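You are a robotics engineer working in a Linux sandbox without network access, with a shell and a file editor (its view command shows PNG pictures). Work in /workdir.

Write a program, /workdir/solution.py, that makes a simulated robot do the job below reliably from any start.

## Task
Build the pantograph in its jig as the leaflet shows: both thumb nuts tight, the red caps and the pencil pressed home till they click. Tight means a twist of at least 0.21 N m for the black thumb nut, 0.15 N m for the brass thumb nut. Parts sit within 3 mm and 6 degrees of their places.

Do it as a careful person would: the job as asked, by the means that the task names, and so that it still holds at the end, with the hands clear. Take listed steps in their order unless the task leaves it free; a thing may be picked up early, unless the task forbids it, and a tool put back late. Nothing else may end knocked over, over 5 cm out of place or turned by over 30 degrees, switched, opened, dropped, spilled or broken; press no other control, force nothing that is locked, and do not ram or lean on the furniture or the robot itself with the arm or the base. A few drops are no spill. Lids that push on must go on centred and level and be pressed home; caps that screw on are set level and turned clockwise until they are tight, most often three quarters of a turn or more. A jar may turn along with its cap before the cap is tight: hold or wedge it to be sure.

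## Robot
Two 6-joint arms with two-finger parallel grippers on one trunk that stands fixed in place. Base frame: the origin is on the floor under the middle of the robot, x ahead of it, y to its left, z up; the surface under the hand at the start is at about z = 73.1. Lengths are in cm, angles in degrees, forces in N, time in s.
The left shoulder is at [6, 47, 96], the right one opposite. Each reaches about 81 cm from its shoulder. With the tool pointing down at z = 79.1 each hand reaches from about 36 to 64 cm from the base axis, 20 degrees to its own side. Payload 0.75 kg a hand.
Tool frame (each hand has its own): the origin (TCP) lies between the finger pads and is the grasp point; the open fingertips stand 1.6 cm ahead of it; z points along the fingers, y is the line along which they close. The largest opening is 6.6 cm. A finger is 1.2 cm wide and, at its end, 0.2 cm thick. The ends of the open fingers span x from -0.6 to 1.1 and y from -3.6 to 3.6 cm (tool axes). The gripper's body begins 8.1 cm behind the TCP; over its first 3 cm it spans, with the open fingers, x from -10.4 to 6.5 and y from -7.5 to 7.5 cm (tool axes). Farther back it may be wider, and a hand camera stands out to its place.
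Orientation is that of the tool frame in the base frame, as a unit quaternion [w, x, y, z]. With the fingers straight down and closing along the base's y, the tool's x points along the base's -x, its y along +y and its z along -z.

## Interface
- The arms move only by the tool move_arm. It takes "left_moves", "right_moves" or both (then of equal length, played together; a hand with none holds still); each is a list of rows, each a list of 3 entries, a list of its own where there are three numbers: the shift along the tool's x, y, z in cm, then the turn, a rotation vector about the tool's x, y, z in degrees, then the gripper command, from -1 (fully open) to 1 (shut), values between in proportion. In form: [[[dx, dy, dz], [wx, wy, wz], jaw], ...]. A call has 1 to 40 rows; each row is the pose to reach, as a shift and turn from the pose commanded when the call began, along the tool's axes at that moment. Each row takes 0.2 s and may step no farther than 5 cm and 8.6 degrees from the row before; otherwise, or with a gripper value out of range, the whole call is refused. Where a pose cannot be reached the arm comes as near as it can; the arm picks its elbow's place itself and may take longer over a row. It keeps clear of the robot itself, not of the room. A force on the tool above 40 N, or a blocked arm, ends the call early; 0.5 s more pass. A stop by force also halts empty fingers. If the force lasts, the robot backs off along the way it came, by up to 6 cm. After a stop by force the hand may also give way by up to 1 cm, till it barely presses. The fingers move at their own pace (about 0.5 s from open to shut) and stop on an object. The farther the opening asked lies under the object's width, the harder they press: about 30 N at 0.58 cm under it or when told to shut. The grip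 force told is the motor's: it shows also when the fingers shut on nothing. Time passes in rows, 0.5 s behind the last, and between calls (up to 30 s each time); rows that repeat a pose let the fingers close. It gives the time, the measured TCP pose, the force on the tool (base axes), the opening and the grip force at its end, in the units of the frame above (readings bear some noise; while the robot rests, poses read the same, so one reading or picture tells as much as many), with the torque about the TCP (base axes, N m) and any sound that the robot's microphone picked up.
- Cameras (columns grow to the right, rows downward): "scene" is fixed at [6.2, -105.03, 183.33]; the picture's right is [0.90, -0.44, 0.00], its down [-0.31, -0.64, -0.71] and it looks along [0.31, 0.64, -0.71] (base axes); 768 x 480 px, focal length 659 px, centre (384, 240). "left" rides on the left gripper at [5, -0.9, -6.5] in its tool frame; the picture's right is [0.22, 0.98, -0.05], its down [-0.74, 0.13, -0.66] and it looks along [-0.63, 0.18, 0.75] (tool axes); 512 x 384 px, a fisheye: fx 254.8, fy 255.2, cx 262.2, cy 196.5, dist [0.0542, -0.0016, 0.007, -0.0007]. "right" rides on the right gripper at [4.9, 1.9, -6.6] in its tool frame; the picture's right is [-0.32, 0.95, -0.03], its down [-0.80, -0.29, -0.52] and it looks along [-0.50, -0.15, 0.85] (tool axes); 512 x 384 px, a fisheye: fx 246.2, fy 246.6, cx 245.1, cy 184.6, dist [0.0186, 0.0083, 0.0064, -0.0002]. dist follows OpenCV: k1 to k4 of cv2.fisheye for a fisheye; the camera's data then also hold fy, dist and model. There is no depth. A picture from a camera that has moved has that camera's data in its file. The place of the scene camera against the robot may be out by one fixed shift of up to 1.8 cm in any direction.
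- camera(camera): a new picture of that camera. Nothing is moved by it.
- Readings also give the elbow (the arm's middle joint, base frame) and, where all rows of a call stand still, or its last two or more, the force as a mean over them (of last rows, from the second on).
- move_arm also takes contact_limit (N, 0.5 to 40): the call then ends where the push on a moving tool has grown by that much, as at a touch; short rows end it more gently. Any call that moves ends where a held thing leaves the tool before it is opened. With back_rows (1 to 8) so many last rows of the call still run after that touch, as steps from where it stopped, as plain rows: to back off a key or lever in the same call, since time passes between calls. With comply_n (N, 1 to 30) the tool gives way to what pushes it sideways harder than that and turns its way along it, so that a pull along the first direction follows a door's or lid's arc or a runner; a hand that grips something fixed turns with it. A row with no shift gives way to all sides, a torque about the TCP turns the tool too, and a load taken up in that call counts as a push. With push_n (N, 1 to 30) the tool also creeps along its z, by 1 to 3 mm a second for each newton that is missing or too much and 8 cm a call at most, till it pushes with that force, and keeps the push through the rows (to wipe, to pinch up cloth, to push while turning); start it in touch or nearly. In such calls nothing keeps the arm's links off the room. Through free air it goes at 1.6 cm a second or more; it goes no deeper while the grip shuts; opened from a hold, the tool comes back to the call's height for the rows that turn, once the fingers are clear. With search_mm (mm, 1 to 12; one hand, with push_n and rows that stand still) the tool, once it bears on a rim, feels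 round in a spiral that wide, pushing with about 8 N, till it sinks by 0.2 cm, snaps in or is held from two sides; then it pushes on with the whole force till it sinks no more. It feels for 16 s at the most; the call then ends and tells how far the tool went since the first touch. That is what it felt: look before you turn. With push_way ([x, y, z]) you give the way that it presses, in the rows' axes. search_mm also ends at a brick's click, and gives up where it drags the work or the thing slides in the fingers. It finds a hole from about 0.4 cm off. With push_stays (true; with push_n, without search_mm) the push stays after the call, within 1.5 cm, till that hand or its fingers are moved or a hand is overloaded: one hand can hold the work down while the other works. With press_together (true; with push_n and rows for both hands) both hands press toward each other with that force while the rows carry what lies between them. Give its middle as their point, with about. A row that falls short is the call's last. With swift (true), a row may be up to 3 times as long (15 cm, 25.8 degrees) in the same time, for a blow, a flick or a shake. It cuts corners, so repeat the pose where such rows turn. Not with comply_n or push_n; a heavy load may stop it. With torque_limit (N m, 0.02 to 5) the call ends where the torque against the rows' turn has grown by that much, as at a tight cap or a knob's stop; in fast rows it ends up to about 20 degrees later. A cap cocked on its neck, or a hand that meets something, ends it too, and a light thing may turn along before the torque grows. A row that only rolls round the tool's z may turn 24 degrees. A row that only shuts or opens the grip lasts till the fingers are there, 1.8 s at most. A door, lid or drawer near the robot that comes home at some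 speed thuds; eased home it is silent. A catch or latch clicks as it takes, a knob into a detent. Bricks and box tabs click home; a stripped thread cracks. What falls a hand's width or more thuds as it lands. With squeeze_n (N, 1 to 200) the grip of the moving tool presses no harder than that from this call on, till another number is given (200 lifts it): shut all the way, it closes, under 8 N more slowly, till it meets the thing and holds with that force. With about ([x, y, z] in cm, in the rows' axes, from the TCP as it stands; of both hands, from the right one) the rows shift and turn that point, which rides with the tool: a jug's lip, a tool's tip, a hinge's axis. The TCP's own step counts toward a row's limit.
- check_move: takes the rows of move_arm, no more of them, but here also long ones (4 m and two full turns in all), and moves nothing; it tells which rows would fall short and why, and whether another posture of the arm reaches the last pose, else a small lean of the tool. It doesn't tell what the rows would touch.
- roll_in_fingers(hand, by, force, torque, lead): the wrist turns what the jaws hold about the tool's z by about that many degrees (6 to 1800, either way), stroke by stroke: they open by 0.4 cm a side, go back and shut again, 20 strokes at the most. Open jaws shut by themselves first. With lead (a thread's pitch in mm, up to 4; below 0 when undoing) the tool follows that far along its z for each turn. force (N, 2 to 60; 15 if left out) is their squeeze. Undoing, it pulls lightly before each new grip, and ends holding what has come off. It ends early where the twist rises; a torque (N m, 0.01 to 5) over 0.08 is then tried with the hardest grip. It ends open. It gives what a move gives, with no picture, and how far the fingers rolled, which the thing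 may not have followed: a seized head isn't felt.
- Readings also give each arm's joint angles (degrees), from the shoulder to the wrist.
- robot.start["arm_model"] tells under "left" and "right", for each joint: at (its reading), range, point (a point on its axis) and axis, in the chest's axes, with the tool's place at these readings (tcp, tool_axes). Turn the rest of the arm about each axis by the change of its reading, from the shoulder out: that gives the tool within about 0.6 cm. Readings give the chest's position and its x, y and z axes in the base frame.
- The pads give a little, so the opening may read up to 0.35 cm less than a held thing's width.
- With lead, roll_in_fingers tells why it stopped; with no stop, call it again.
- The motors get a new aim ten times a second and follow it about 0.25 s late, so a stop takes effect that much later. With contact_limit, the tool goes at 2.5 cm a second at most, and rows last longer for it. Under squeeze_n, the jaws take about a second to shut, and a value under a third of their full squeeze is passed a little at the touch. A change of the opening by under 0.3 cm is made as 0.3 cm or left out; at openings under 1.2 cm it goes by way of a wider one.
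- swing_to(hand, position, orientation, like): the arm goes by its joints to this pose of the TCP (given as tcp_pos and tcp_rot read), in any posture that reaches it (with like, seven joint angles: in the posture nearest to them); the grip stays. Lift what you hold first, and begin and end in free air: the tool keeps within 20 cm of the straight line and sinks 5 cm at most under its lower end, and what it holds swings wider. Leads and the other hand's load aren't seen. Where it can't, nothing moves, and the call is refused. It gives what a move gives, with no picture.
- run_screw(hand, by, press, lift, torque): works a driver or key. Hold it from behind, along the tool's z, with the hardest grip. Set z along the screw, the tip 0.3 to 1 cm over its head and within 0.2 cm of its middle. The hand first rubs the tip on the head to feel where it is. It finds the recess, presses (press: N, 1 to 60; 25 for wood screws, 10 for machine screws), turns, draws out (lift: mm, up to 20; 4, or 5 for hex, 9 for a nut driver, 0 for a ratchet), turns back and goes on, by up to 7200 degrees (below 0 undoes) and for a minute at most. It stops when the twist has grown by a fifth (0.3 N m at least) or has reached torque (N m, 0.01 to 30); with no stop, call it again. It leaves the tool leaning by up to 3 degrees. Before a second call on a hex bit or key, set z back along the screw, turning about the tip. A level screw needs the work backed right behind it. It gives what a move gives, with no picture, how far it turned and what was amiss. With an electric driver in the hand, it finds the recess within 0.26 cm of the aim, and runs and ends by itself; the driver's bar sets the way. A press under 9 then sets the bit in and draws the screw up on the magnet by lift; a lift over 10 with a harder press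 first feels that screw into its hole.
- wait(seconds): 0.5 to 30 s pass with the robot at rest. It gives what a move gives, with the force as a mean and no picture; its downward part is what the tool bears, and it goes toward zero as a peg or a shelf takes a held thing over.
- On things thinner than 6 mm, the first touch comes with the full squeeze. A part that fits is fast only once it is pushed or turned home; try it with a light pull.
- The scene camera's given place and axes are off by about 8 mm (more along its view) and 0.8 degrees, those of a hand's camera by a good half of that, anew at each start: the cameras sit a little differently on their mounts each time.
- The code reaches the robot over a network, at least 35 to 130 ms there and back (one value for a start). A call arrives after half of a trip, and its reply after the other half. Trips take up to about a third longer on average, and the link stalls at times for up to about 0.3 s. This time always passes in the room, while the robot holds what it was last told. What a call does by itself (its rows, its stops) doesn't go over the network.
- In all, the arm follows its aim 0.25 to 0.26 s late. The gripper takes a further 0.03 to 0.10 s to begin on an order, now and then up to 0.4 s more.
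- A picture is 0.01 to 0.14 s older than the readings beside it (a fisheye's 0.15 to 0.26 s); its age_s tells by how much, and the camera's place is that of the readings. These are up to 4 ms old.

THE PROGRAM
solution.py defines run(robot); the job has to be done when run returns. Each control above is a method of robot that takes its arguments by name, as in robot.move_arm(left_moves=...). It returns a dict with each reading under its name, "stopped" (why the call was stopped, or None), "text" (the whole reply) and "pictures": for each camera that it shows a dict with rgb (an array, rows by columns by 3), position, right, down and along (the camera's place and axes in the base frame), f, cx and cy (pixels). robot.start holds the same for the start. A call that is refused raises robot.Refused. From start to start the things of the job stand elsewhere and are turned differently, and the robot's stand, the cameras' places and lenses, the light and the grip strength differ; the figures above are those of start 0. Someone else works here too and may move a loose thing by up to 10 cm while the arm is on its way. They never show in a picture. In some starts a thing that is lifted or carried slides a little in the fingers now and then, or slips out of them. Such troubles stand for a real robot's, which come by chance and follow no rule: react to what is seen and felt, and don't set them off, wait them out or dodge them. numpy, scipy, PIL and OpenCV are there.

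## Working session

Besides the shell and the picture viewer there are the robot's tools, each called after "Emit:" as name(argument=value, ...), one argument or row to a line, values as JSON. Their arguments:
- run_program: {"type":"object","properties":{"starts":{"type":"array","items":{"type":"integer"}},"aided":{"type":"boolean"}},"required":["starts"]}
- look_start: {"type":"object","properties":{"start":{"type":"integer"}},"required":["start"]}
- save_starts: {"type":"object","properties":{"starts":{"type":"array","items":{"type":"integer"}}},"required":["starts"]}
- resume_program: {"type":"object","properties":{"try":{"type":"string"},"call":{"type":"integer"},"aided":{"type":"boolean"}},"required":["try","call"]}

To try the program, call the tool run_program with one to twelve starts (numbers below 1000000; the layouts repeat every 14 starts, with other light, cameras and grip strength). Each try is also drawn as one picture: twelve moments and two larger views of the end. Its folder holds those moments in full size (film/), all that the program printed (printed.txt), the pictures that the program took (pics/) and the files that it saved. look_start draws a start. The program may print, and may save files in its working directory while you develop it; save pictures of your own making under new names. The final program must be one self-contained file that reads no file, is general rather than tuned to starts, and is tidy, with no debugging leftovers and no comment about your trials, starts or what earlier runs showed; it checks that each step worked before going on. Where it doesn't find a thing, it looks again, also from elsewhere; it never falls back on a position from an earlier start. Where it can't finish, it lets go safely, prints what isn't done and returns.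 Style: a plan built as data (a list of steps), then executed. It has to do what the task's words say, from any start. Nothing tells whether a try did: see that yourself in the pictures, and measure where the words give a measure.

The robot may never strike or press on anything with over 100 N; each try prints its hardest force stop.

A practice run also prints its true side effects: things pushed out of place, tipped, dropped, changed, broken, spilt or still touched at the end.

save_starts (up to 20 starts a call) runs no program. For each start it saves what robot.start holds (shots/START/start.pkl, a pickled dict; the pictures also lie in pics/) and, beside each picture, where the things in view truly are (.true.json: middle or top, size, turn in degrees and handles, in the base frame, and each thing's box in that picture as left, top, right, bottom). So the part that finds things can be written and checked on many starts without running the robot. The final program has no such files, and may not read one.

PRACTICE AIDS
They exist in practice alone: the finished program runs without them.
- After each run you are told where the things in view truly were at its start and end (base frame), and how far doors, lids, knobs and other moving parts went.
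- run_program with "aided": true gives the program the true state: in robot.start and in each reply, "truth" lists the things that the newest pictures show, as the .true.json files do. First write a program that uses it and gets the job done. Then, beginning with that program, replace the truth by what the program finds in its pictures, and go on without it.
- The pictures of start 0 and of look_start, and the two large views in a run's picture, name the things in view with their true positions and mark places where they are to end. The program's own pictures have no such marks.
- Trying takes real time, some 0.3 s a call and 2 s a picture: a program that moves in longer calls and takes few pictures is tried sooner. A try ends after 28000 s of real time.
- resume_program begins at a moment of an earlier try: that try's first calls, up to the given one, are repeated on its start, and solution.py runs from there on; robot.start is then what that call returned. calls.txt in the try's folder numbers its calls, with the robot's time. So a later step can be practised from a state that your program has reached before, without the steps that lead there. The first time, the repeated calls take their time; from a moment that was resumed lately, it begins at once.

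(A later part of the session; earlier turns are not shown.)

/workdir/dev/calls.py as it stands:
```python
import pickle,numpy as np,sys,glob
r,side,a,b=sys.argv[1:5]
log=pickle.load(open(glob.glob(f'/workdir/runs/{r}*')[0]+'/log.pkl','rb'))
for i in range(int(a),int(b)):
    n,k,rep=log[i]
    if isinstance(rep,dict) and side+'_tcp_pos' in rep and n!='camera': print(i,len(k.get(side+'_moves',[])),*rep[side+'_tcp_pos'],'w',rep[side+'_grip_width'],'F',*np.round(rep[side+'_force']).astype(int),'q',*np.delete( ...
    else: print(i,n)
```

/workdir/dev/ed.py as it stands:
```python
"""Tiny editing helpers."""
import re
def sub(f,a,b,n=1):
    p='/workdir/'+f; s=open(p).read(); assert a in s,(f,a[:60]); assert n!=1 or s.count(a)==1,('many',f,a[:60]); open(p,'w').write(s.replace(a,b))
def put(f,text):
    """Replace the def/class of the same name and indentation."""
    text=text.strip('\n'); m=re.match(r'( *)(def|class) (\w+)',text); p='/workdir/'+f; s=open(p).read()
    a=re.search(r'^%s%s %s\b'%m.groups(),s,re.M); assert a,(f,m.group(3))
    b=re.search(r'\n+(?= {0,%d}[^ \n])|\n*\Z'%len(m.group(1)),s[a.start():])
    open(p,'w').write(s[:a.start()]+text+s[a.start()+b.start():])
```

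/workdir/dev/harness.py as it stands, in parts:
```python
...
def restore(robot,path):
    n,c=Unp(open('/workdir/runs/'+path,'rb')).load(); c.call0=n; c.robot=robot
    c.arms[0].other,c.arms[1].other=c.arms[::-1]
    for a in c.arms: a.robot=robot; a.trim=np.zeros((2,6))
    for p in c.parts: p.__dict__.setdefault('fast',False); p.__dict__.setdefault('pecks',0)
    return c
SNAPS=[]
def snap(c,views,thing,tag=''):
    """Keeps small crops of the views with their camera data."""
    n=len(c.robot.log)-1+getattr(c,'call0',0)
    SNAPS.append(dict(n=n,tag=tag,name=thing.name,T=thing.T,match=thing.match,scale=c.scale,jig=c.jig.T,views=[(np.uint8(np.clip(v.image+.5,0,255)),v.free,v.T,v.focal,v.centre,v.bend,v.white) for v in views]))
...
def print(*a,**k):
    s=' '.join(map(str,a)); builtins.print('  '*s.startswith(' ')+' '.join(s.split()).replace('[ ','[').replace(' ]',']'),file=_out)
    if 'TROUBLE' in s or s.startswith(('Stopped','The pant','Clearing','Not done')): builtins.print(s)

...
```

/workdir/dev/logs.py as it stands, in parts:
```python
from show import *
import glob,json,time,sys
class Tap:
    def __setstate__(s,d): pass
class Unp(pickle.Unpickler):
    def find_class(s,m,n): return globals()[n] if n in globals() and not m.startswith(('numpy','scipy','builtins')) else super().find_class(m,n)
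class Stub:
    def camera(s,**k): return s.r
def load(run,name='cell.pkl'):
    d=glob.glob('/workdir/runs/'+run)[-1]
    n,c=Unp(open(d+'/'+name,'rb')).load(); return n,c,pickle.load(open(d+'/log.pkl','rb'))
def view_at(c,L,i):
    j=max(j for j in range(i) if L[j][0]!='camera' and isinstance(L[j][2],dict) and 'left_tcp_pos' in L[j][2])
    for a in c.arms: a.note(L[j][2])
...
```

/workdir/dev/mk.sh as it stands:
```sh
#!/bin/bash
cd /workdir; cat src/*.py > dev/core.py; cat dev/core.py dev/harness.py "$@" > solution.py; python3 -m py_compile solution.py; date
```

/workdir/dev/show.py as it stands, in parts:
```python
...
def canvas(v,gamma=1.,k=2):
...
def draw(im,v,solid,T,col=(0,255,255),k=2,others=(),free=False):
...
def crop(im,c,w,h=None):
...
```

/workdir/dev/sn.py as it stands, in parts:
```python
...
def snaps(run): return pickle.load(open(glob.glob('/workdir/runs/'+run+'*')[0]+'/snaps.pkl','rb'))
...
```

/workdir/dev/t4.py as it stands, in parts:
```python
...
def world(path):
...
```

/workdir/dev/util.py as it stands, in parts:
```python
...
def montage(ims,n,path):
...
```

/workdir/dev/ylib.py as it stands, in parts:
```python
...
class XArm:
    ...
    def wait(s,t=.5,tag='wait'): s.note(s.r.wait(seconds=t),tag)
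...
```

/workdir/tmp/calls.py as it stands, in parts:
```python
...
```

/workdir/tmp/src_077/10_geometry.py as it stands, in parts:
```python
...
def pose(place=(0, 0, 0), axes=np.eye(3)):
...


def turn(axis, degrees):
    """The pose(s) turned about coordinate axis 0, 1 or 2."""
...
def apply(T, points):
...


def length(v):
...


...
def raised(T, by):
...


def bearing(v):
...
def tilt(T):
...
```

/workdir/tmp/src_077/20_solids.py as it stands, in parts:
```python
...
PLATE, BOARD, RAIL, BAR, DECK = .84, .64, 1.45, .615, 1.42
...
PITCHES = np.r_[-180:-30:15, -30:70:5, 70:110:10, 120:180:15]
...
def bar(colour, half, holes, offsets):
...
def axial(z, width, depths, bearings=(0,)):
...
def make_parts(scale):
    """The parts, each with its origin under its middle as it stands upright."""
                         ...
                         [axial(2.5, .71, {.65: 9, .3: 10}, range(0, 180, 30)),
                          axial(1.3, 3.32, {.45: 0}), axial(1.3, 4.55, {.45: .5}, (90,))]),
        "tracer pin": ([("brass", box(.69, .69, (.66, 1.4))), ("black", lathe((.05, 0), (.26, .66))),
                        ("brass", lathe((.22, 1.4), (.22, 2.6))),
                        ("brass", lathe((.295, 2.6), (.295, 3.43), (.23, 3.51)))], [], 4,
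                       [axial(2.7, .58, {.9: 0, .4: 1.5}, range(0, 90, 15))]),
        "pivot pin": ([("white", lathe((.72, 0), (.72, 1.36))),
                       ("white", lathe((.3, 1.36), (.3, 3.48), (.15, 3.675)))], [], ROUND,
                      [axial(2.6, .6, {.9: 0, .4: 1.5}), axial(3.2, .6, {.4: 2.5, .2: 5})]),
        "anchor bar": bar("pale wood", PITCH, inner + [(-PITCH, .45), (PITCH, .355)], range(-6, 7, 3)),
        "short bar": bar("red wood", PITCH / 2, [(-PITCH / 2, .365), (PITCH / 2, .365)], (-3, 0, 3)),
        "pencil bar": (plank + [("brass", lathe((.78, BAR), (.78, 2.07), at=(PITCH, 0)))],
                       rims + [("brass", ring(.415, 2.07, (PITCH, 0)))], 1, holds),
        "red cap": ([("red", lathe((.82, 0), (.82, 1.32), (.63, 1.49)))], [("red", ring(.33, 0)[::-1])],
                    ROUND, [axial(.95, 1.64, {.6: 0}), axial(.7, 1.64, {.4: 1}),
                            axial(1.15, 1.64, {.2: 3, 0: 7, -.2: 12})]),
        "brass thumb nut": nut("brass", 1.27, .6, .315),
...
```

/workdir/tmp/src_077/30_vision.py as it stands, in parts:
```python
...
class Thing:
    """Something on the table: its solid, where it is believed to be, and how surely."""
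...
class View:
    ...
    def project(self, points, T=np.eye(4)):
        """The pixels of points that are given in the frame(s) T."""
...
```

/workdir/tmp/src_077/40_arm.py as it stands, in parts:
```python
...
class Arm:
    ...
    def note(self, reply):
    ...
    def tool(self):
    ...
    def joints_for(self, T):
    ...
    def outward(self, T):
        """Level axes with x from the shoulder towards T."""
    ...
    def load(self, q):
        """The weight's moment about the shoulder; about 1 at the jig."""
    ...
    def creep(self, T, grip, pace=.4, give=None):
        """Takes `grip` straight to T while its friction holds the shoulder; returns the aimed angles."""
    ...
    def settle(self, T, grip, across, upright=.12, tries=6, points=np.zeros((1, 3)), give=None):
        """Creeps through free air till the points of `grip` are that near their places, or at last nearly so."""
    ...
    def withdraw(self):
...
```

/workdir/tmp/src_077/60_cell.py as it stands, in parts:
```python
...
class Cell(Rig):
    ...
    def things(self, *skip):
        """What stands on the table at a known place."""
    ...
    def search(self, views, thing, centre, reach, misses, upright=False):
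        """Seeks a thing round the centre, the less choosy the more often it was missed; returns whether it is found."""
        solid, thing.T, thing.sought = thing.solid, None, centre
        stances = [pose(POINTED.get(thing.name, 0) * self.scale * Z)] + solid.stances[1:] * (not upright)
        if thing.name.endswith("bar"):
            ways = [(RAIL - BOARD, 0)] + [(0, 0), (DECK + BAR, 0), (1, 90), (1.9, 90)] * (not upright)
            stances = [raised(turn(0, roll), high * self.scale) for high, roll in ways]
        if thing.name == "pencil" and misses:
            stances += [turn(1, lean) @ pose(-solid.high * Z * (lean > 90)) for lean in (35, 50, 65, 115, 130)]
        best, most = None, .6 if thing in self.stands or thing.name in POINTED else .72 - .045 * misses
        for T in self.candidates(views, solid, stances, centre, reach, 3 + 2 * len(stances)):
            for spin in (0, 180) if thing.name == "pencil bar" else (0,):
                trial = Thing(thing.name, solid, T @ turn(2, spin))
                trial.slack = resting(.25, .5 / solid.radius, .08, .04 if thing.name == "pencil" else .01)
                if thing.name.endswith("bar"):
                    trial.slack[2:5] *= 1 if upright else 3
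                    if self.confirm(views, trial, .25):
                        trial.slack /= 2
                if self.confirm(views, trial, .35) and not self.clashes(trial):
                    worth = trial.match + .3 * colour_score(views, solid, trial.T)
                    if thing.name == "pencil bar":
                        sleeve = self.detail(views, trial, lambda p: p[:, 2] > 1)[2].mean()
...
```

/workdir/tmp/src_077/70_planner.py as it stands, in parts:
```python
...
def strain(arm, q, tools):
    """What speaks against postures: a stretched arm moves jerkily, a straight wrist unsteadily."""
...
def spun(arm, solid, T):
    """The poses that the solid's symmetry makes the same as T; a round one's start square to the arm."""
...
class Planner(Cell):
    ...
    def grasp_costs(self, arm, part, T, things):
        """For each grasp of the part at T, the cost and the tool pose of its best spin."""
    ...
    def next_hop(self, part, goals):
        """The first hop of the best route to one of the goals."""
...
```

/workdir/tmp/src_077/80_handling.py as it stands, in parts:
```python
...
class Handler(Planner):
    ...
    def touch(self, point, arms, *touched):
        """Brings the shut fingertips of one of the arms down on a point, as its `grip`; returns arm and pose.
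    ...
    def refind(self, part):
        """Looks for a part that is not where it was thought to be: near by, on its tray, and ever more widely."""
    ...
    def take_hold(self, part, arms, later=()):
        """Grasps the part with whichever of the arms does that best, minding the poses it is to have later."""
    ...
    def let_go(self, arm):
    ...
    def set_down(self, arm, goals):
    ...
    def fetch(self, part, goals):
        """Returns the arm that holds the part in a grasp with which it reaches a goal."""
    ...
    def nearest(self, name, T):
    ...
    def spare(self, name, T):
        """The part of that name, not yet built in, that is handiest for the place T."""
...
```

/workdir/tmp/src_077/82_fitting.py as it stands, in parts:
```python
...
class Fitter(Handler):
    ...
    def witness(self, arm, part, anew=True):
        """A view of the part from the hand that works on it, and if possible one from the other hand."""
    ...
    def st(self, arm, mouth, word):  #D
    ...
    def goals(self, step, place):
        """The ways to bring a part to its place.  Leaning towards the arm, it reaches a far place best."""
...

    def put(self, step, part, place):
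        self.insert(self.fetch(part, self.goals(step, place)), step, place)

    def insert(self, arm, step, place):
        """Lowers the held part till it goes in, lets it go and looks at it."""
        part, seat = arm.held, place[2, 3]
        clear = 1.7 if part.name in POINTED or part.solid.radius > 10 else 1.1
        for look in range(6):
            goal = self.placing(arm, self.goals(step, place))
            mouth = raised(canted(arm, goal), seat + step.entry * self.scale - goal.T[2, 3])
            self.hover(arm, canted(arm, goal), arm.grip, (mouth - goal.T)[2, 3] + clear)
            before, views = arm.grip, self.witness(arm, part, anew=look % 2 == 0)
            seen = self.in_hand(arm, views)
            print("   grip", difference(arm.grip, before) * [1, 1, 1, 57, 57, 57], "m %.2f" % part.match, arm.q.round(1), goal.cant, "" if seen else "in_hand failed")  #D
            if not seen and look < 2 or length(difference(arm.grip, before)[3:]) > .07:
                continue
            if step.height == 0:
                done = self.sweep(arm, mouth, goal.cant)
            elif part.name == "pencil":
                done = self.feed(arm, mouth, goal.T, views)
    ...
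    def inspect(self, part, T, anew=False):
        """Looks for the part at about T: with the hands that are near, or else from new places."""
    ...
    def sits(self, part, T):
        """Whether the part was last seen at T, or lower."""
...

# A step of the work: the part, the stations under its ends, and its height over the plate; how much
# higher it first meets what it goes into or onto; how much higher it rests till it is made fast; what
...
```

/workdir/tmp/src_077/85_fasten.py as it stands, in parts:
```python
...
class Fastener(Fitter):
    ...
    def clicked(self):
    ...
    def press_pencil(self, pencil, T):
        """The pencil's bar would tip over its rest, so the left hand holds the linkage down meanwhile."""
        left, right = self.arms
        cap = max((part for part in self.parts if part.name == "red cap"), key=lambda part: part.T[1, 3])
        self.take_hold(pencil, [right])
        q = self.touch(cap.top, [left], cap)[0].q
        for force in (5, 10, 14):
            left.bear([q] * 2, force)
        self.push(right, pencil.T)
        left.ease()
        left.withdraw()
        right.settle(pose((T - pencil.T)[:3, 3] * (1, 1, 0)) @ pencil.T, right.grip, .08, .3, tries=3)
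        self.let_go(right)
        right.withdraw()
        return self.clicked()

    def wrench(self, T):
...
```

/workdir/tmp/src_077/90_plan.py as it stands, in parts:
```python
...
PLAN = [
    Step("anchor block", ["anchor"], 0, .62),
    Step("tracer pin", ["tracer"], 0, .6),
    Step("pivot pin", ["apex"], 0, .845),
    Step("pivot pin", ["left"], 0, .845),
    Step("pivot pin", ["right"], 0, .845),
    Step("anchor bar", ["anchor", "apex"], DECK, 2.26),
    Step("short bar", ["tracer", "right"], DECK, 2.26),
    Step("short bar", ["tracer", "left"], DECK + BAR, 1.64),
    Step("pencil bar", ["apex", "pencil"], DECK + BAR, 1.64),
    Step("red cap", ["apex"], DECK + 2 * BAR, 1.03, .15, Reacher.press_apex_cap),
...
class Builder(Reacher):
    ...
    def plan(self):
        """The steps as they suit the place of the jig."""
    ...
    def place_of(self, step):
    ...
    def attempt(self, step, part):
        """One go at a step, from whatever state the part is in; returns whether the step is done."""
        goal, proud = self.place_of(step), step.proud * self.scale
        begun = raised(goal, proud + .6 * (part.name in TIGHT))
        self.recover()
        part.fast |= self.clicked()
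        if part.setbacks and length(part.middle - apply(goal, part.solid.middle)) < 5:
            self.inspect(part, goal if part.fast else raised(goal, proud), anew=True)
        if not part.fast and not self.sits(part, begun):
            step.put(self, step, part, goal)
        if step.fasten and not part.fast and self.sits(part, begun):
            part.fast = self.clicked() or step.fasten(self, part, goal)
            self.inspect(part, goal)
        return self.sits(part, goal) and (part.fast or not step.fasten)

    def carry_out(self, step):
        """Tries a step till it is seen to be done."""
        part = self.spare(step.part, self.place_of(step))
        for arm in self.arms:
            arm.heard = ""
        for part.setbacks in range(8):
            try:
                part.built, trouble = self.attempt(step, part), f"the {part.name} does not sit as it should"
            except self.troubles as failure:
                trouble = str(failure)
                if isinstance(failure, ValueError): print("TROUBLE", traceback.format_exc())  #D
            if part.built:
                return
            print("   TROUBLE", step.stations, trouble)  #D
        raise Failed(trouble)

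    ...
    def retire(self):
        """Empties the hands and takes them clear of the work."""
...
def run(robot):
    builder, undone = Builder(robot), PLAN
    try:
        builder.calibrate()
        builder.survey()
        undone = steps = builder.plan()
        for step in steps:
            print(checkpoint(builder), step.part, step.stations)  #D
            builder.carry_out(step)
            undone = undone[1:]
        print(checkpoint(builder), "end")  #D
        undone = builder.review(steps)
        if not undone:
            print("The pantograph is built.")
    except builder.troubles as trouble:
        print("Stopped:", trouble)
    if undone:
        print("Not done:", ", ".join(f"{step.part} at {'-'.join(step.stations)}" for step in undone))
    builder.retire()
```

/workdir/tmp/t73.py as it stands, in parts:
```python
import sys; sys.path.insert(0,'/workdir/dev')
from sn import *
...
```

```bash
cd /workdir && cat > tmp/e.py <<'EOF'
import sys; sys.path.insert(0,'/workdir/dev')
from ed import *
f='src/90_plan.py'
sub(f,'["anchor", "apex"], DECK','["anchor", "left", "apex"], DECK')
sub(f,'["apex", "pencil"], DECK','["apex", "right", "pencil"], DECK')
sub('src/82_fitting.py','the stations under its ends, and','the stations under it, and')
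sub(f,'''            step.put(self, step, part, goal)
''','''            if step.height == DECK and part.setbacks > 1:
                self.reset_pins(step, part)
            step.put(self, step, part, goal)
''')
sub(f,'''    def carry_out(self, step):''','''    def reset_pins(self, step, bar):
        """Lays aside a bar that will not go on, and puts back any of its pins that it has upset."""
        if length(bar.middle - self.place_of(step)[:3, 3]) < 5:
            halts = self.halts(bar)
            self.set_down(self.fetch(bar, halts), halts)
        for earlier in self.plan():
            if earlier.height == 0 and earlier.stations[0] in step.stations and not self.holds(earlier):
                self.nearest(earlier.part, self.place_of(earlier)).built = False
                self.carry_out(earlier)

    def holds(self, step):
        """Whether new looks show the part of a finished step still in its place."""
        goal = self.place_of(step)
        part = self.nearest(step.part, goal)
        for _ in range(3):
            self.inspect(part, goal, anew=True)
            if self.sits(part, goal):
                return True
        return False

    def carry_out(self, step):''')
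put(f,'''
    def review(self):
        """Sets the pencil true; returns the steps whose bars later work has taken off their seats."""
        place = self.place_of(PLAN[-1])
        self.true_up(self.nearest("pencil", place), place)
        self.retire()
        return [step for step in PLAN if step.part.endswith("bar") and not self.holds(step)]
''')
sub(f,'builder.review(steps)','builder.review()')
sub(f,'''        undone = steps = builder.plan()
        for step in steps:
''','''        for step in builder.plan():
''')
sub('src/85_fasten.py','''        right.settle(pose((T - pencil.T)[:3, 3] * (1, 1, 0)) @ pencil.T, right.grip, .08, .3, tries=3)
        self.let_go(right)
        right.withdraw()
        return self.clicked()
''','''        self.leave_at(right, T)
        return self.clicked()

    def leave_at(self, arm, T):
        """Shifts the held part, which is in the linkage, level to T and lets it go."""
        arm.settle(pose((T - arm.held.T)[:3, 3] * (1, 1, 0)) @ arm.held.T, arm.grip, .08, .3, tries=3)
        self.let_go(arm)
        arm.withdraw()

    def true_up(self, pencil, T):
        """The play of all the joints adds up at the pencil, so it is shifted if it stands a little off."""
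        for _ in range(3):
            if not pencil.astray and length((pencil.T - T)[:2, 3]) > .17:
                self.leave_at(self.take_hold(pencil, self.arms[1:]), T)
                self.inspect(pencil, T, anew=True)
''')
sub('src/60_cell.py','''        best, most = None, .6 if''','''        if thing.name.endswith("pin") and not upright:
            stances += [raised(turn(1, lean), lean / 90) for lean in (15, 30, 45, 60)]
        best, most = None, .6 if''')
sub('src/60_cell.py','''.08, .04 if thing.name == "pencil" else .01)''','''.08, .04 if loose else .01)''')
sub('src/60_cell.py','''                trial = Thing(thing.name, solid, T @ turn(2, spin))
''','''                trial, loose = Thing(thing.name, solid, T @ turn(2, spin)), thing.name == "pencil" or 5 < tilt(T) < 65
''')
EOF
python3 tmp/e.py; cat dev/x41.py | head -12; grep -n "class Part" -A48 src/20_solids.py; grep -n POINTED src/20_solids.py
```

```text
SEED=1
def main(robot):
    robot.start=robot.wait(seconds=.5)
    c=restore(robot,'074_start100/cell_0420.pkl'); c.call0=485; S=make_parts(c.scale); c.random=np.random.default_rng(SEED)
    for p in c.parts: p.solid=S[p.name]
    l,r=c.arms; pen=c.spare('pencil',c.jig.T); T=c.place_of(PLAN[9]); cap=c.spare('red cap',T)
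    for a in c.arms: a.note(robot.start); a.aim,a.adrift=a.reading,True; a.trim=np.zeros((2,6))
    s=pickle.load(open('/workdir/runs/074_start100/snaps.pkl','rb'))[84]
    r.opening=0; r.held,r.grip=pen,inv(r.tool)@s['T']; pen.T=s['T']; pen.astray=False; cap.T=raised(T,.15)
    Fastener.clicked=lambda s: False
    for k in range(6):
        c.prod(r,Goal(raised(T, cap.solid.high[2] + .8), -1),cap,T)
163:class Part(Solid):
164-    """A solid that is handled: its symmetry about z, the ways it can lie, and its grasps."""
165-
166-    def __init__(self, pieces, holes, symmetry, holds, scale):
167-        super().__init__(pieces, holes, scale)
168-        self.symmetry, self.spins = symmetry, turn(2, np.arange(symmetry) * 360 / symmetry)
169-        self.stances = self.find_stances()
170-        self.rank[self.lengthy] *= 3     # a bar's ends and holes tell more than its long sides
171-        if holds:
172-            self.find_grasps(holds, scale)
173-
174-    def find_grasps(self, holds, scale):
175-        """Tool poses in the part's frame at which the shut fingers touch it only where they should."""
176-        point, width, angle, depth, pitch, cost = map(np.array, zip(*(
177-            (hold.point, hold.width * scale, angle, depth, pitch, cost) for hold in holds
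178-            for angle in hold.bearings for depth, cost in hold.depths.items() for pitch in PITCHES)))
179-        grasps = (pose(point * scale) @ turn(2, angle) @ turn(1, 180 - pitch)
180-                  @ pose(np.outer(depth * scale, Z) - FINGERTIP))
181-        finger = grasps @ pose(np.outer(width / 2 + .15, Y))
182-        fits = FINGER.distance(apply(inv(finger), self.cloud)).min(1) > .1
183-        fits &= self.distance(apply(finger, FINGER.corners)).min(1) > .1
184-        fits &= PALM.distance(apply(inv(grasps), self.cloud)).min(1) > 2
185-        self.grasps, self.widths, self.costs = grasps[fits], width[fits], cost[fits]
186-
187-    def find_stances(self):
188-        """Its poses at rest on the level z = 0, the upright one first."""
189-        downs, stances = [-Z], [np.eye(4)]
190-        planes = np.unique(ConvexHull(self.corners).equations.round(4), axis=0)
191-        for down, level in zip(planes[:, :3], planes[:, 3]):
192-            height = -(down @ self.balance + level)
193-            face = self.corners[self.corners @ down + level > -.005]
194-            stands = (planes @ np.append(self.balance + height * down, 1)).max() < .002
195-            known = (apply(self.spins, down) @ np.array(downs).T).max() > .98
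196-            if stands and not known and length(np.ptp(face, axis=0)) > .6 * height:
197-                T = turn(1, np.degrees(np.arccos(-down[2]))) @ turn(2, -bearing(down))
198-                stances.append(pose(-apply(T, self.middle) * (1, 1, 0) - level * Z) @ T)
199-                downs.append(down)
200-        return stances
201-
202-    def headings(self, stance, step):
203-        """The stance, turned about the vertical in all ways that differ."""
204-        period = 360 / self.symmetry if abs(stance[2, 2]) > .999 else 360
205-        return turn(2, np.arange(0, 1 if period < 20 else period, step)) @ stance
206-
207-
208-def bar(colour, half, holes, offsets):
209-    ends = [lathe((.985, 0), (.985, BAR), at=(x, 0), sides=18) for x in (-half, half)]
210-    rims = [(colour, ring(radius, BAR, (x, 0))) for x, radius in holes]
211-    holds = [Hold((x, 0, BAR / 2), 1.97, (0, 180), {depth: cost + x * x / 6})
227:POINTED = {"pencil": .48, "tracer pin": .05}
```

```bash
cd /workdir && cat > dev/x42.py <<'EOF'
def main(robot):
    robot.start=robot.wait(seconds=.5)
    c=restore(robot,'077_start120/cell_0203.pkl'); c.call0=264; S=make_parts(c.scale)
    for p in c.parts: p.solid=S[p.name]
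    for a in c.arms: a.note(robot.start); a.aim,a.adrift=a.reading,True; a.opening=a.width
    step=PLAN[5]; T=c.place_of(step); bar=c.spare('anchor bar',T)
    c.inspect(bar,T,anew=True)
    c.reset_pins(step,bar)
    c.carry_out(step); c.retire()
EOF
dev/mk.sh dev/x42.py
```

```text
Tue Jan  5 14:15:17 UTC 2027
```

Emit:
resume_program(
  try="077_start120",
  call=264,
)

```text
start 120: the program ran to its end; ended at 895 s after 160 calls; force stops 0; side effects: none; picture: runs/078_start120/film.png
truly, at the start (base frame, cm): anchor block middle [67.6, -36.5, 74.8], turned -82.0 degrees; tracer pin middle [60.6, -45.4, 75.0], turned -106.0 degrees; pivot pin middle [53.0, -33.8, 75.1], turned -115.0 degrees; pivot pin middle [50.9, -39.1, 75.1], turned 3.0 degrees; pivot pin middle [52.5, -41.8, 75.1], turned -105.0 degrees; anchor bar middle [51.4, 40.8, 74.4], turned -175.0 degrees; pencil bar middle [52.5, 36.1, 75.1], turned -171.0 degrees; short bar middle [46.5, 29.6, 74.4], turned -3.0 degrees; short bar middle [47.5, 24.7, 74.4], turned -174.0 degrees; black thumb nut middle [67.0, -43.2, 74.1], turned -151.0 degrees; brass thumb nut middle [60.5, -39.8, 74.1], turned -21.0 degrees; pivot cap middle [58.0, -34.5, 74.0], turned 38.0 degrees; pivot cap middle [57.0, -37.3, 74.0], turned 61.0 degrees; pivot cap middle [55.9, -45.6, 74.0], turned 136.0 degrees; green pencil middle [66.6, -47.1, 77.9], turned 164.0 degrees; parts board middle [60.3, -39.3, 75.2], turned -106.0 degrees
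truly, at the end (base frame, cm): anchor block middle [46.5, 13.8, 75.1], turned -91.0 degrees; tracer pin middle [46.1, -2.9, 75.3], turned -91.0 degrees; pivot pin middle [66.9, -2.8, 75.3], turned -45.0 degrees; pivot pin middle [56.3, 5.2, 75.4], turned 118.0 degrees; pivot pin middle [55.8, -11.5, 75.4], turned -79.0 degrees; anchor bar middle [30.4, -0.1, 73.1], turned -60.0 degrees; pencil bar middle [52.5, 36.1, 75.1], turned -171.0 degrees; short bar middle [46.5, 29.6, 74.4], turned -3.0 degrees; short bar middle [47.5, 24.7, 74.4], turned -174.0 degrees; black thumb nut middle [66.9, -43.3, 74.1], turned -151.0 degrees; brass thumb nut middle [60.5, -39.8, 74.1], turned -21.0 degrees; pivot cap middle [58.0, -34.5, 74.0], turned 38.0 degrees; pivot cap middle [56.9, -37.3, 74.0], turned 60.0 degrees; pivot cap middle [55.8, -45.6, 74.0], turned 135.0 degrees; green pencil middle [66.5, -47.1, 77.9], turned 164.0 degrees; leaflet middle [84.4, -3.5, 87.1], turned -92.0 degrees
   TROUBLE ['apex'] no grasp takes the pivot pin to its place
   TROUBLE ['apex'] no grasp takes the pivot pin to its place
   TROUBLE ['apex'] no grasp takes the pivot pin to its place
   TROUBLE ['apex'] no grasp takes the pivot pin to its place
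   TROUBLE ['apex'] no grasp takes the pivot pin to its place
   TROUBLE ['apex'] no grasp takes the pivot pin to its place
   TROUBLE ['apex'] no grasp takes the pivot pin to its place
   TROUBLE ['apex'] no grasp takes the pivot pin to its place
CRASH Failed('no grasp takes the pivot pin to its place') [('reset_pins', 2247), ('carry_out', 2273)]
```

```bash
cd /workdir && cat runs/078_start120/trace.txt | cut -c1-130 | head -70
```

```text
  seated True 0.82 419 [0.04 -0.04 0.39 -0.51 -1.1 0.3]
  picked left w 1.76/1.83 m 0.90 lean 20 [0. -0. 0.25] [-0.04 -0. 0.39]
  spans [3.24 -0.11]
  seated True 0.75 339 [0.04 -0.06 0.02 -0.14 0.74 -0.18]
  seated False 0.27 175 [0. 0. 0.1 0. 0. 0.]
  seated False 0.32 173 [0. 0. 0.1 0. 0. 0.]
  seated False 0.26 167 [0. 0. 0.1 0. 0. 0.]
  TROUBLE ['apex'] no grasp takes the pivot pin to its place
  seated False 0.27 164 [0. 0. 0.1 0. 0. 0.]
  TROUBLE ['apex'] no grasp takes the pivot pin to its place
  seated False 0.27 162 [0. 0. 0.1 0. 0. 0.]
  TROUBLE ['apex'] no grasp takes the pivot pin to its place
  seated False 0.28 160 [0. 0. 0.1 0. 0. 0.]
  TROUBLE ['apex'] no grasp takes the pivot pin to its place
  seated False 0.33 161 [0. 0. 0.1 0. 0. 0.]
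  TROUBLE ['apex'] no grasp takes the pivot pin to its place
  seated False 0.21 163 [0. 0. 0.1 0. 0. 0.]
  TROUBLE ['apex'] no grasp takes the pivot pin to its place
  seated False 0.27 183 [0. 0. 0.1 0. 0. 0.]
  TROUBLE ['apex'] no grasp takes the pivot pin to its place
  seated False 0.29 157 [0. 0. 0.1 0. 0. 0.]
  TROUBLE ['apex'] no grasp takes the pivot pin to its place
cpu 42 calls 160
```

```bash
cd /workdir/dev; cat > ../tmp/t73.py <<'EOF'
import sys; sys.path.insert(0,'/workdir/dev')
from t4 import *
from sn import snaps
S=snaps('078_start120'); c=world('077_start120/cell_0203.pkl'); P=c.place_of(PLAN[2])
best={}
for i,s in enumerate(S):
    if s['tag']=='search' and s['match']>best.get(s['n'],(0,0))[0]: best[s['n']]=(s['match'],i)
for n,(m,i) in best.items():
    T=S[i]['T']; print(n,i,'%.2f'%m,(T-P)[:3,3],'tilt %.0f'%tilt(T),'to %.0f'%bearing(T[:3,2]))
pin=c.nearest('pivot pin',P); pin.T=T
for a in c.arms:
    tools=spun(a,pin.solid,T)@pin.solid.grasps[:,None]; q=a.joints_for(tools); st=strain(a,q,tools)
    cost,_=c.grasp_costs(a,pin,T,c.things(pin)); print(a.side,np.sort(st.ravel())[:5],np.sort(cost)[:5])
print(PITCHES)
EOF
python3 ../tmp/t73.py
```

```text
Traceback (most recent call last):
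  File "/workdir/dev/../tmp/t73.py", line 10, in <module>
    pin=c.nearest('pivot pin',P); pin.T=T
                                        ^
NameError: name 'T' is not defined
```

```bash
cd /workdir/dev; cat logs.py | head -40; grep camera ../runs/078_start120/calls.txt | awk '{print $1}' | tail -66 | head -24 | tr '\n' ' '; python3 ../tmp/calls.py 078_start120 44 66 | grep camera | tr '\n' ' '
```

```text
from show import *
import glob,json,time,sys
class Tap:
    def __setstate__(s,d): pass
class Unp(pickle.Unpickler):
    def find_class(s,m,n): return globals()[n] if n in globals() and not m.startswith(('numpy','scipy','builtins')) else super().find_class(m,n)
class Stub:
    def camera(s,**k): return s.r
def load(run,name='cell.pkl'):
    d=glob.glob('/workdir/runs/'+run)[-1]
    n,c=Unp(open(d+'/'+name,'rb')).load(); return n,c,pickle.load(open(d+'/log.pkl','rb'))
def view_at(c,L,i):
    j=max(j for j in range(i) if L[j][0]!='camera' and isinstance(L[j][2],dict) and 'left_tcp_pos' in L[j][2])
    for a in c.arms: a.note(L[j][2])
    c.robot=Stub(); c.robot.r=L[i][2]
    return c.picture(c.arms[L[i][1]['camera']=='right'])
def views(c,L,n,side): return [view_at(c,L,i) for i in range(n+1,len(L)) if L[i][0]=='camera' and L[i][1]['camera']==side]
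def ortho(v,T,xs,ys,res=20):
    g=np.stack(np.meshgrid(np.arange(*xs,1/res),np.arange(*ys,1/res)[::-1],[0.]),-1)[:,:,0]
    return np.uint8(np.clip(cv2.remap(v.image,np.float32(v.project(g.reshape(-1,3),T)).reshape(*g.shape[:2],2),None,cv2.INTER_CUBIC),0,255))[...,::-1].copy()
class Refused(Exception): pass
286 293 295 297 301 303 305 307 309 311 313 315 317 320 322 324 326 328 330 332 334 336 338 340 45 camera right 47 camera right 49 camera right 51 camera right 53 camera right 56 camera right 58 camera right 60 camera right 62 camera right 64 camera right 66 camera right 
```

```bash
cd /workdir/dev; cat > ../tmp/t73.py <<'EOF'
import sys; sys.path.insert(0,'/workdir/dev')
from t4 import *
c=world('077_start120/cell_0203.pkl'); P=c.place_of(PLAN[2]); L=pickle.load(open('/workdir/runs/078_start120/log.pkl','rb'))
V=[view_at(c,L,i) for i in (56,58,60,62)]
pin=c.nearest('pivot pin',P); print(c.search(V,pin,P[:3,3],12,0),pin.match); T=pin.T
print((T-P)[:3,3],'tilt %.0f'%tilt(T),'to %.0f'%bearing(T[:3,2]))
for a in c.arms:
    tools=spun(a,pin.solid,T)@pin.solid.grasps[:,None]; q=a.joints_for(tools); st=strain(a,q,tools)
    cost,_=c.grasp_costs(a,pin,T,c.things(pin)); print(a.side,np.sort(st.ravel())[:5],np.sort(cost)[:5])
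print(PITCHES); ims=[]
for v in V:
    im=canvas(v,.8,3); draw(im,v,pin.solid,T,k=3); ims.append(crop(im,v.project(pin.solid.middle,T)*3,300))
montage(ims,4,'/workdir/tmp/m.png')
EOF
python3 ../tmp/t73.py
```

```text
True 0.7326061289834384
[-0.41 -0.22  0.87] tilt 61 to 31
left [inf inf inf inf inf] [inf inf inf inf inf]
right [inf inf inf inf inf] [inf inf inf inf inf]
[-180 -165 -150 -135 -120 -105  -90  -75  -60  -45  -30  -25  -20  -15  -10   -5    0    5   10   15   20   25   30   35   40   45   50   55   60   65   70   80   90  100  120  135  150  165]
```

View /workdir/tmp/m.png

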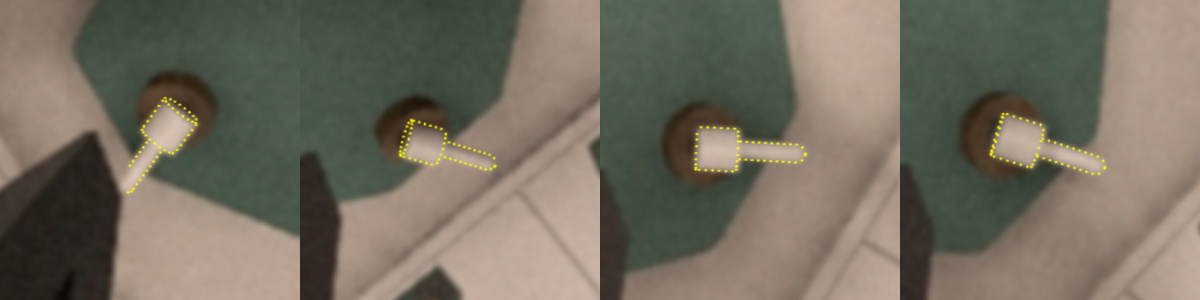

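```bash
cd /workdir && cat > tmp/e.py <<'EOF'
import sys; sys.path.insert(0,'/workdir/dev')
from ed import *
sub('src/20_solids.py','''axial(3.2, .6, {.4: 2.5, .2: 5})]),''','''axial(3.2, .6, {.4: 2.5, .2: 5}),
                       axial(1., 1.44, {.4: 14, .15: 18})]),''')
EOF
python3 tmp/e.py; dev/mk.sh dev/x42.py; cd dev; cat >> ../tmp/t73.py <<'EOF'
h=c.next_hop(pin,c.goals(PLAN[2],P)); print(h.arm.side,h.width,h.arm.joints_for(pin.T@h.grasp),h.to and (tilt(h.to.T),h.to.T[:3,3]))
EOF
python3 ../tmp/t73.py | grep -v "^\[-180"
```

```text
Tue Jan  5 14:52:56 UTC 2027
True 0.7326061289834384
[-0.41 -0.22  0.87] tilt 61 to 31
left [inf inf inf inf inf] [inf inf inf inf inf]
right [5.04 6.37  inf  inf  inf] [inf inf inf inf inf]Traceback (most recent call last):
  File "/workdir/dev/../tmp/t73.py", line 14, in <module>
    h=c.next_hop(pin,c.goals(PLAN[2],P)); print(h.arm.side,h.width,h.arm.joints_for(pin.T@h.grasp),h.to and (tilt(h.to.T),h.to.T[:3,3]))
  File "/workdir/dev/core.py", line 1543, in next_hop
    raise Failed(f"no grasp takes the {part.name} to its place")
core.Failed: no grasp takes the pivot pin to its place
```

```bash
cd /workdir && cat > tmp/e.py <<'EOF'
import sys; sys.path.insert(0,'/workdir/dev')
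from ed import *
sub('src/20_solids.py','''axial(1., 1.44, {.4: 14, .15: 18})''','''axial(1.25, 1.44, {.35: 14, .1: 18})''')
EOF
python3 tmp/e.py; dev/mk.sh dev/x42.py; cd dev; sed -i 's/^print(PITCHES); ims/k=np.isfinite(st); print(q[k].round(),c.gaps(a.bodies(q[k],2.)[:2],c.things(pin)),c.gaps(a.bodies(q[k],2.)[2:3],c.things(pin)+c.walls)); ims/' ../tmp/t73.py; python3 ../tmp/t73.py 2>&1 | tail -12
```

```text
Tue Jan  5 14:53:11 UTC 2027
True 0.7326061289834384
[-0.41 -0.22  0.87] tilt 61 to 31
left [inf inf inf inf inf] [inf inf inf inf inf]
right [4.71 5.94  inf  inf  inf] [17.76   inf   inf   inf   inf]
[[ 38.  70.  50. -79.   6. -98.]
 [ 38.  70.  49. -68.   6.  71.]] [0.21 0.17] [-1.24  0.49]
right 1.340795149228025 [ 38.01  69.72  49.23 -68.27   6.3   71.47] (np.float64(90.0), array([31.52,  0.86, 73.48]))
```

Emit:
resume_program(
  try="077_start120",
  call=264,
)

```text
start 120: the program ran to its end; ended at 898 s after 159 calls; force stops 0; side effects: none; picture: runs/079_start120/film.png
truly, at the start (base frame, cm): anchor block middle [67.6, -36.5, 74.8], turned -82.0 degrees; tracer pin middle [60.6, -45.4, 75.0], turned -106.0 degrees; pivot pin middle [53.0, -33.8, 75.1], turned -115.0 degrees; pivot pin middle [50.9, -39.1, 75.1], turned 3.0 degrees; pivot pin middle [52.5, -41.8, 75.1], turned -105.0 degrees; anchor bar middle [51.4, 40.8, 74.4], turned -175.0 degrees; pencil bar middle [52.5, 36.1, 75.1], turned -171.0 degrees; short bar middle [46.5, 29.6, 74.4], turned -3.0 degrees; short bar middle [47.5, 24.7, 74.4], turned -174.0 degrees; black thumb nut middle [67.0, -43.2, 74.1], turned -151.0 degrees; brass thumb nut middle [60.5, -39.8, 74.1], turned -21.0 degrees; pivot cap middle [58.0, -34.5, 74.0], turned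 38.0 degrees; pivot cap middle [57.0, -37.3, 74.0], turned 61.0 degrees; pivot cap middle [55.9, -45.6, 74.0], turned 136.0 degrees; green pencil middle [66.6, -47.1, 77.9], turned 164.0 degrees; parts board middle [60.3, -39.3, 75.2], turned -106.0 degrees
truly, at the end (base frame, cm): anchor block middle [46.5, 13.8, 75.1], turned -91.0 degrees; tracer pin middle [46.1, -2.9, 75.3], turned -91.0 degrees; pivot pin middle [66.9, -2.8, 75.3], turned -45.0 degrees; pivot pin middle [56.3, 5.2, 75.4], turned 118.0 degrees; pivot pin middle [55.8, -11.5, 75.4], turned -79.0 degrees; anchor bar middle [30.5, -0.2, 73.1], turned -60.0 degrees; pencil bar middle [52.5, 36.1, 75.1], turned -171.0 degrees; short bar middle [46.5, 29.6, 74.4], turned -3.0 degrees; short bar middle [47.5, 24.7, 74.4], turned -174.0 degrees; black thumb nut middle [66.9, -43.3, 74.1], turned -151.0 degrees; brass thumb nut middle [60.5, -39.8, 74.1], turned -21.0 degrees; pivot cap middle [58.0, -34.5, 74.0], turned 38.0 degrees; pivot cap middle [56.9, -37.3, 74.0], turned 60.0 degrees; pivot cap middle [55.8, -45.6, 74.0], turned 135.0 degrees; green pencil middle [66.5, -47.1, 77.9], turned 164.0 degrees; leaflet middle [84.4, -3.5, 87.1], turned -92.0 degrees
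   TROUBLE ['apex'] no grasp takes the pivot pin to its place
   TROUBLE ['apex'] no grasp takes the pivot pin to its place
   TROUBLE ['apex'] no grasp takes the pivot pin to its place
   TROUBLE ['apex'] no grasp takes the pivot pin to its place
   TROUBLE ['apex'] no grasp takes the pivot pin to its place
   TROUBLE ['apex'] no grasp takes the pivot pin to its place
   TROUBLE ['apex'] no grasp takes the pivot pin to its place
   TROUBLE ['apex'] no grasp takes the pivot pin to its place
CRASH Failed('no grasp takes the pivot pin to its place') [('reset_pins', 2248), ('carry_out', 2274)]
```

```bash
cd /workdir && cat runs/079_start120/trace.txt | cut -c1-130 | sed -n 8,60p
```

```text
  TROUBLE ['apex'] no grasp takes the pivot pin to its place
  seated False 0.21 157 [0. 0. 0.1 0. 0. 0.]
  TROUBLE ['apex'] no grasp takes the pivot pin to its place
  seated False 0.27 180 [0. 0. 0.1 0. 0. 0.]
  TROUBLE ['apex'] no grasp takes the pivot pin to its place
  seated False 0.24 171 [0. 0. 0.1 0. 0. 0.]
  TROUBLE ['apex'] no grasp takes the pivot pin to its place
  seated False 0.27 165 [0. 0. 0.1 0. 0. 0.]
  TROUBLE ['apex'] no grasp takes the pivot pin to its place
  seated False 0.26 171 [0. 0. 0.1 0. 0. 0.]
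  TROUBLE ['apex'] no grasp takes the pivot pin to its place
  seated False 0.21 166 [0. 0. 0.1 0. 0. 0.]
  TROUBLE ['apex'] no grasp takes the pivot pin to its place
  seated False 0.25 167 [0. 0. 0.1 0. 0. 0.]
  TROUBLE ['apex'] no grasp takes the pivot pin to its place
cpu 42 calls 159
```

```bash
cd /workdir && cat > tmp/e.py <<'EOF'
import sys; sys.path.insert(0,'/workdir/dev')
from ed import *
sub('src/20_solids.py',''',
                       axial(1.25, 1.44, {.35: 14, .1: 18})]),''',''']),''')
put('src/82_fitting.py','''
    def put(self, step, part, place):
        if part.astray:
            self.refind(part)
        cocked = 20 < tilt(part.T) < 80 and length((part.T - place)[:2, 3]) < 1
        if cocked and part.name == "pivot pin" and part.setbacks % 3 < 2:
            self.rear(part)
            return self.inspect(part, place, anew=True)
        self.insert(self.fetch(part, self.goals(step, place)), step, place)

    def rear(self, pin):
        """Sets up a pin that lies cocked in its socket, by pressing down the raised edge of its foot."""
        foot = apply(pin.T, pin.solid.corners[pin.solid.corners[:, 2] < .1])
        arm, spot = self.touch(foot[foot[:, 2].argmax()], self.arms, pin)
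        pin.astray = True
        arm.creep(raised(spot, self.jig.T[2, 3] + .7 - spot[2, 3]), arm.grip, pace=.1)
        arm.creep(pose(-arm.tool[:3, 2]) @ arm.tool, np.eye(4))
        arm.withdraw()
''')
EOF
python3 tmp/e.py; dev/mk.sh dev/x42.py
```

```text
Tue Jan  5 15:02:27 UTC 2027
```

Emit:
resume_program(
  try="077_start120",
  call=264,
)

```text
start 120: the program ran to its end; ended at 1050 s after 239 calls; force stops 0; side effects: none; picture: runs/080_start120/film.png
truly, at the start (base frame, cm): anchor block middle [67.6, -36.5, 74.8], turned -82.0 degrees; tracer pin middle [60.6, -45.4, 75.0], turned -106.0 degrees; pivot pin middle [53.0, -33.8, 75.1], turned -115.0 degrees; pivot pin middle [50.9, -39.1, 75.1], turned 3.0 degrees; pivot pin middle [52.5, -41.8, 75.1], turned -105.0 degrees; anchor bar middle [51.4, 40.8, 74.4], turned -175.0 degrees; pencil bar middle [52.5, 36.1, 75.1], turned -171.0 degrees; short bar middle [46.5, 29.6, 74.4], turned -3.0 degrees; short bar middle [47.5, 24.7, 74.4], turned -174.0 degrees; black thumb nut middle [67.0, -43.2, 74.1], turned -151.0 degrees; brass thumb nut middle [60.5, -39.8, 74.1], turned -21.0 degrees; pivot cap middle [58.0, -34.5, 74.0], turned 38.0 degrees; pivot cap middle [57.0, -37.3, 74.0], turned 61.0 degrees; pivot cap middle [55.9, -45.6, 74.0], turned 136.0 degrees; green pencil middle [66.6, -47.1, 77.9], turned 164.0 degrees; parts board middle [60.3, -39.3, 75.2], turned -106.0 degrees
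truly, at the end (base frame, cm): anchor block middle [46.4, 13.9, 75.1], turned -91.0 degrees; tracer pin middle [46.1, -2.9, 75.3], turned -91.0 degrees; pivot pin middle [66.6, -2.8, 75.5], turned -35.0 degrees; pivot pin middle [56.3, 5.3, 75.4], turned 118.0 degrees; anchor bar middle [33.6, -0.1, 73.1], turned -90.0 degrees; pencil bar middle [52.5, 36.1, 75.1], turned -171.0 degrees; short bar middle [46.5, 29.6, 74.4], turned -3.0 degrees; short bar middle [47.5, 24.7, 74.4], turned -174.0 degrees; black thumb nut middle [66.9, -43.3, 74.1], turned -151.0 degrees; brass thumb nut middle [60.5, -39.8, 74.1], turned -21.0 degrees; pivot cap middle [58.0, -34.5, 74.0], turned 38.0 degrees; pivot cap middle [56.9, -37.3, 74.0], turned 60.0 degrees; pivot cap middle [55.8, -45.6, 74.0], turned 135.0 degrees; green pencil middle [66.5, -47.1, 77.9], turned 164.0 degrees; leaflet middle [84.4, -3.5, 87.1], turned -92.0 degrees; parts board middle [60.2, -39.2, 75.2], turned -106.0 degrees
   TROUBLE ['apex'] the pivot pin does not sit as it should
   TROUBLE ['apex'] the pivot pin does not sit as it should
   TROUBLE ['apex'] no grasp takes the pivot pin to its place
   TROUBLE ['apex'] the pivot pin does not sit as it should
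   TROUBLE ['apex'] the pivot pin does not sit as it should
   TROUBLE ['apex'] no grasp takes the pivot pin to its place
   TROUBLE ['apex'] the pivot pin does not sit as it should
   TROUBLE ['apex'] the pivot pin does not sit as it should
CRASH Failed('the pivot pin does not sit as it should') [('reset_pins', 2262), ('carry_out', 2288)]
```

```bash
cd /workdir && cat runs/080_start120/trace.txt | cut -c1-130 | sed -n 8,50p
```

```text
  touch right [36.5 68.5 43.3 0.1 21. -0.4] [0.04 0.05 -0.01]
  seated False 0.39 177 [0. 0. 0.1 0. 0. 0.]
  TROUBLE ['apex'] the pivot pin does not sit as it should
  seated False 0.23 172 [0. 0. 0.1 0. 0. 0.]
  touch right [36.4 68.9 43.4 -0.8 20.1 0.9] [-0. 0.03 -0.]
  seated False 0.32 148 [0. 0. 0.1 0. 0. 0.]
  TROUBLE ['apex'] the pivot pin does not sit as it should
  seated False 0.32 156 [0. 0. 0.1 0. 0. 0.]
  TROUBLE ['apex'] no grasp takes the pivot pin to its place
  seated False 0.21 154 [0. 0. 0.1 0. 0. 0.]
  touch right [36.3 69.5 42. 0.1 21.6 -0.5] [0. -0.01 0.15]
  seated False 0.29 170 [0. 0. 0.1 0. 0. 0.]
  TROUBLE ['apex'] the pivot pin does not sit as it should
  seated False 0.33 142 [0. 0. 0.1 0. 0. 0.]
  touch right [36.4 68.7 44.5 0.3 18.9 -0.5] [-0.06 0.03 -0.19]
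  seated False 0.27 172 [0. 0. 0.1 0. 0. 0.]
  TROUBLE ['apex'] the pivot pin does not sit as it should
  seated False 0.28 148 [0. 0. 0.1 0. 0. 0.]
  TROUBLE ['apex'] no grasp takes the pivot pin to its place
  seated False 0.30 136 [0. 0. 0.1 0. 0. 0.]
  touch right [36.4 69.3 42.4 -0.2 21.6 -0.] [-0.07 0.08 -0.15]
  seated False 0.24 150 [0. 0. 0.1 0. 0. 0.]
  TROUBLE ['apex'] the pivot pin does not sit as it should
  seated False 0.31 153 [0. 0. 0.1 0. 0. 0.]
  touch right [36.3 68.6 44.1 0. 19.7 -0.1] [-0.03 0.06 -0.13]
  seated False 0.24 155 [0. 0. 0.1 0. 0. 0.]
  TROUBLE ['apex'] the pivot pin does not sit as it should
cpu 42 calls 239
```

```bash
cd /workdir && cat > dev/x43.py <<'EOF'
def main(robot):
    robot.start=robot.wait(seconds=.5)
    c=restore(robot,'077_start120/cell_0203.pkl'); c.call0=264; S=make_parts(c.scale)
    for p in c.parts: p.solid=S[p.name]
    for a in c.arms: a.note(robot.start); a.aim,a.adrift=a.reading,True; a.opening=a.width
    step=PLAN[5]; T=c.place_of(step); bar=c.spare('anchor bar',T)
    c.inspect(bar,T,anew=True); halts=c.halts(bar); c.set_down(c.fetch(bar,halts),halts)
    P=c.place_of(PLAN[2]); pin=c.nearest('pivot pin',P); c.refind(pin); print((pin.T-P)[:3,3],tilt(pin.T),bearing(pin.T[:3,2]))
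    foot = apply(pin.T, pin.solid.corners[pin.solid.corners[:, 2] < .1])
    arm, spot = c.touch(foot[foot[:, 2].argmax()], c.arms, pin)
    snap(c,c.witness(arm,pin),pin,'a')
    for d in (.3,.6,.9):
        arm.creep(raised(spot,-d),arm.grip,pace=.1); print((arm.tool@arm.grip-P)[:3,3]@arm.outward(P),arm.force); snap(c,c.witness(arm,pin,False),pin,'a')
    arm.creep(pose(-arm.tool[:3, 2]) @ arm.tool, np.eye(4)); snap(c,c.witness(arm,pin,False),pin,'a')
    arm.withdraw(); snap(c,c.witness(arm,pin,False),pin,'a'); print(len(SNAPS))
EOF
dev/mk.sh dev/x43.py
```

```text
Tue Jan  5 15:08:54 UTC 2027
```

Emit:
resume_program(
  try="077_start120",
  call=264,
)

```text
start 120: the program ran to its end; ended at 637 s after 53 calls; force stops 0; side effects: none; picture: runs/081_start120/film.png
truly, at the start (base frame, cm): anchor block middle [67.6, -36.5, 74.8], turned -82.0 degrees; tracer pin middle [60.6, -45.4, 75.0], turned -106.0 degrees; pivot pin middle [53.0, -33.8, 75.1], turned -115.0 degrees; pivot pin middle [50.9, -39.1, 75.1], turned 3.0 degrees; pivot pin middle [52.5, -41.8, 75.1], turned -105.0 degrees; anchor bar middle [51.4, 40.8, 74.4], turned -175.0 degrees; pencil bar middle [52.5, 36.1, 75.1], turned -171.0 degrees; short bar middle [46.5, 29.6, 74.4], turned -3.0 degrees; short bar middle [47.5, 24.7, 74.4], turned -174.0 degrees; black thumb nut middle [67.0, -43.2, 74.1], turned -151.0 degrees; brass thumb nut middle [60.5, -39.8, 74.1], turned -21.0 degrees; pivot cap middle [58.0, -34.5, 74.0], turned 38.0 degrees; pivot cap middle [57.0, -37.3, 74.0], turned 61.0 degrees; pivot cap middle [55.9, -45.6, 74.0], turned 136.0 degrees; green pencil middle [66.6, -47.1, 77.9], turned 164.0 degrees; parts board middle [60.3,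 -39.3, 75.2], turned -106.0 degrees
truly, at the end (base frame, cm): anchor block middle [46.4, 13.9, 75.1], turned -91.0 degrees; pivot pin middle [66.7, -2.9, 75.6], turned -35.0 degrees; pivot pin middle [56.2, 5.3, 75.4], turned 118.0 degrees; pivot pin middle [55.8, -11.5, 75.4], turned -79.0 degrees; anchor bar middle [33.5, -0.1, 73.1], turned -90.0 degrees; pencil bar middle [52.5, 36.1, 75.1], turned -171.0 degrees; short bar middle [46.5, 29.6, 74.4], turned -3.0 degrees; short bar middle [47.5, 24.7, 74.4], turned -174.0 degrees; black thumb nut middle [66.9, -43.3, 74.1], turned -151.0 degrees; brass thumb nut middle [60.5, -39.8, 74.1], turned -21.0 degrees; pivot cap middle [58.0, -34.5, 74.0], turned 38.0 degrees; pivot cap middle [56.9, -37.3, 74.0], turned 60.0 degrees; pivot cap middle [55.8, -45.6, 74.0], turned 135.0 degrees; green pencil middle [66.5, -47.1, 77.9], turned 164.0 degrees; leaflet middle [84.4, -3.5, 87.1], turned -92.0 degrees; parts board middle [53.4, 33.8, 73.4], turned -81.0 degrees
```

```bash
cd /workdir && cat runs/081_start120/trace.txt | cut -c1-130; n=$(tail -2 runs/081_start120/trace.txt | head -1); cd dev; RAW=1 W=300 python3 sn.py 081_start120 $(seq $((n-6)) $((n-1)))
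```

```text
  seated True 0.84 421 [0.05 -0.05 0.39 -0.57 -1.09 0.31]
  picked left w 1.74/1.83 m 0.88 lean 20 [-0.08 0. 0.39] [-0.04 -0. 0.39]
[-0.25 -0.18 0.67] 47.44678743217583 31.8907916583785
  touch right [36.5 68.7 44.3 -1. 18.8 1.] [-0.08 -0.02 -0.12]
[-0.81 0.09 1.03] [3.9 2.3 3.6]
[-0.77 0.13 0.98] [-0.4 -0.3 6.5]
[-0.78 0.08 0.86] [-8.6 -6.5 9.7]
10
cpu 6 calls 53
```

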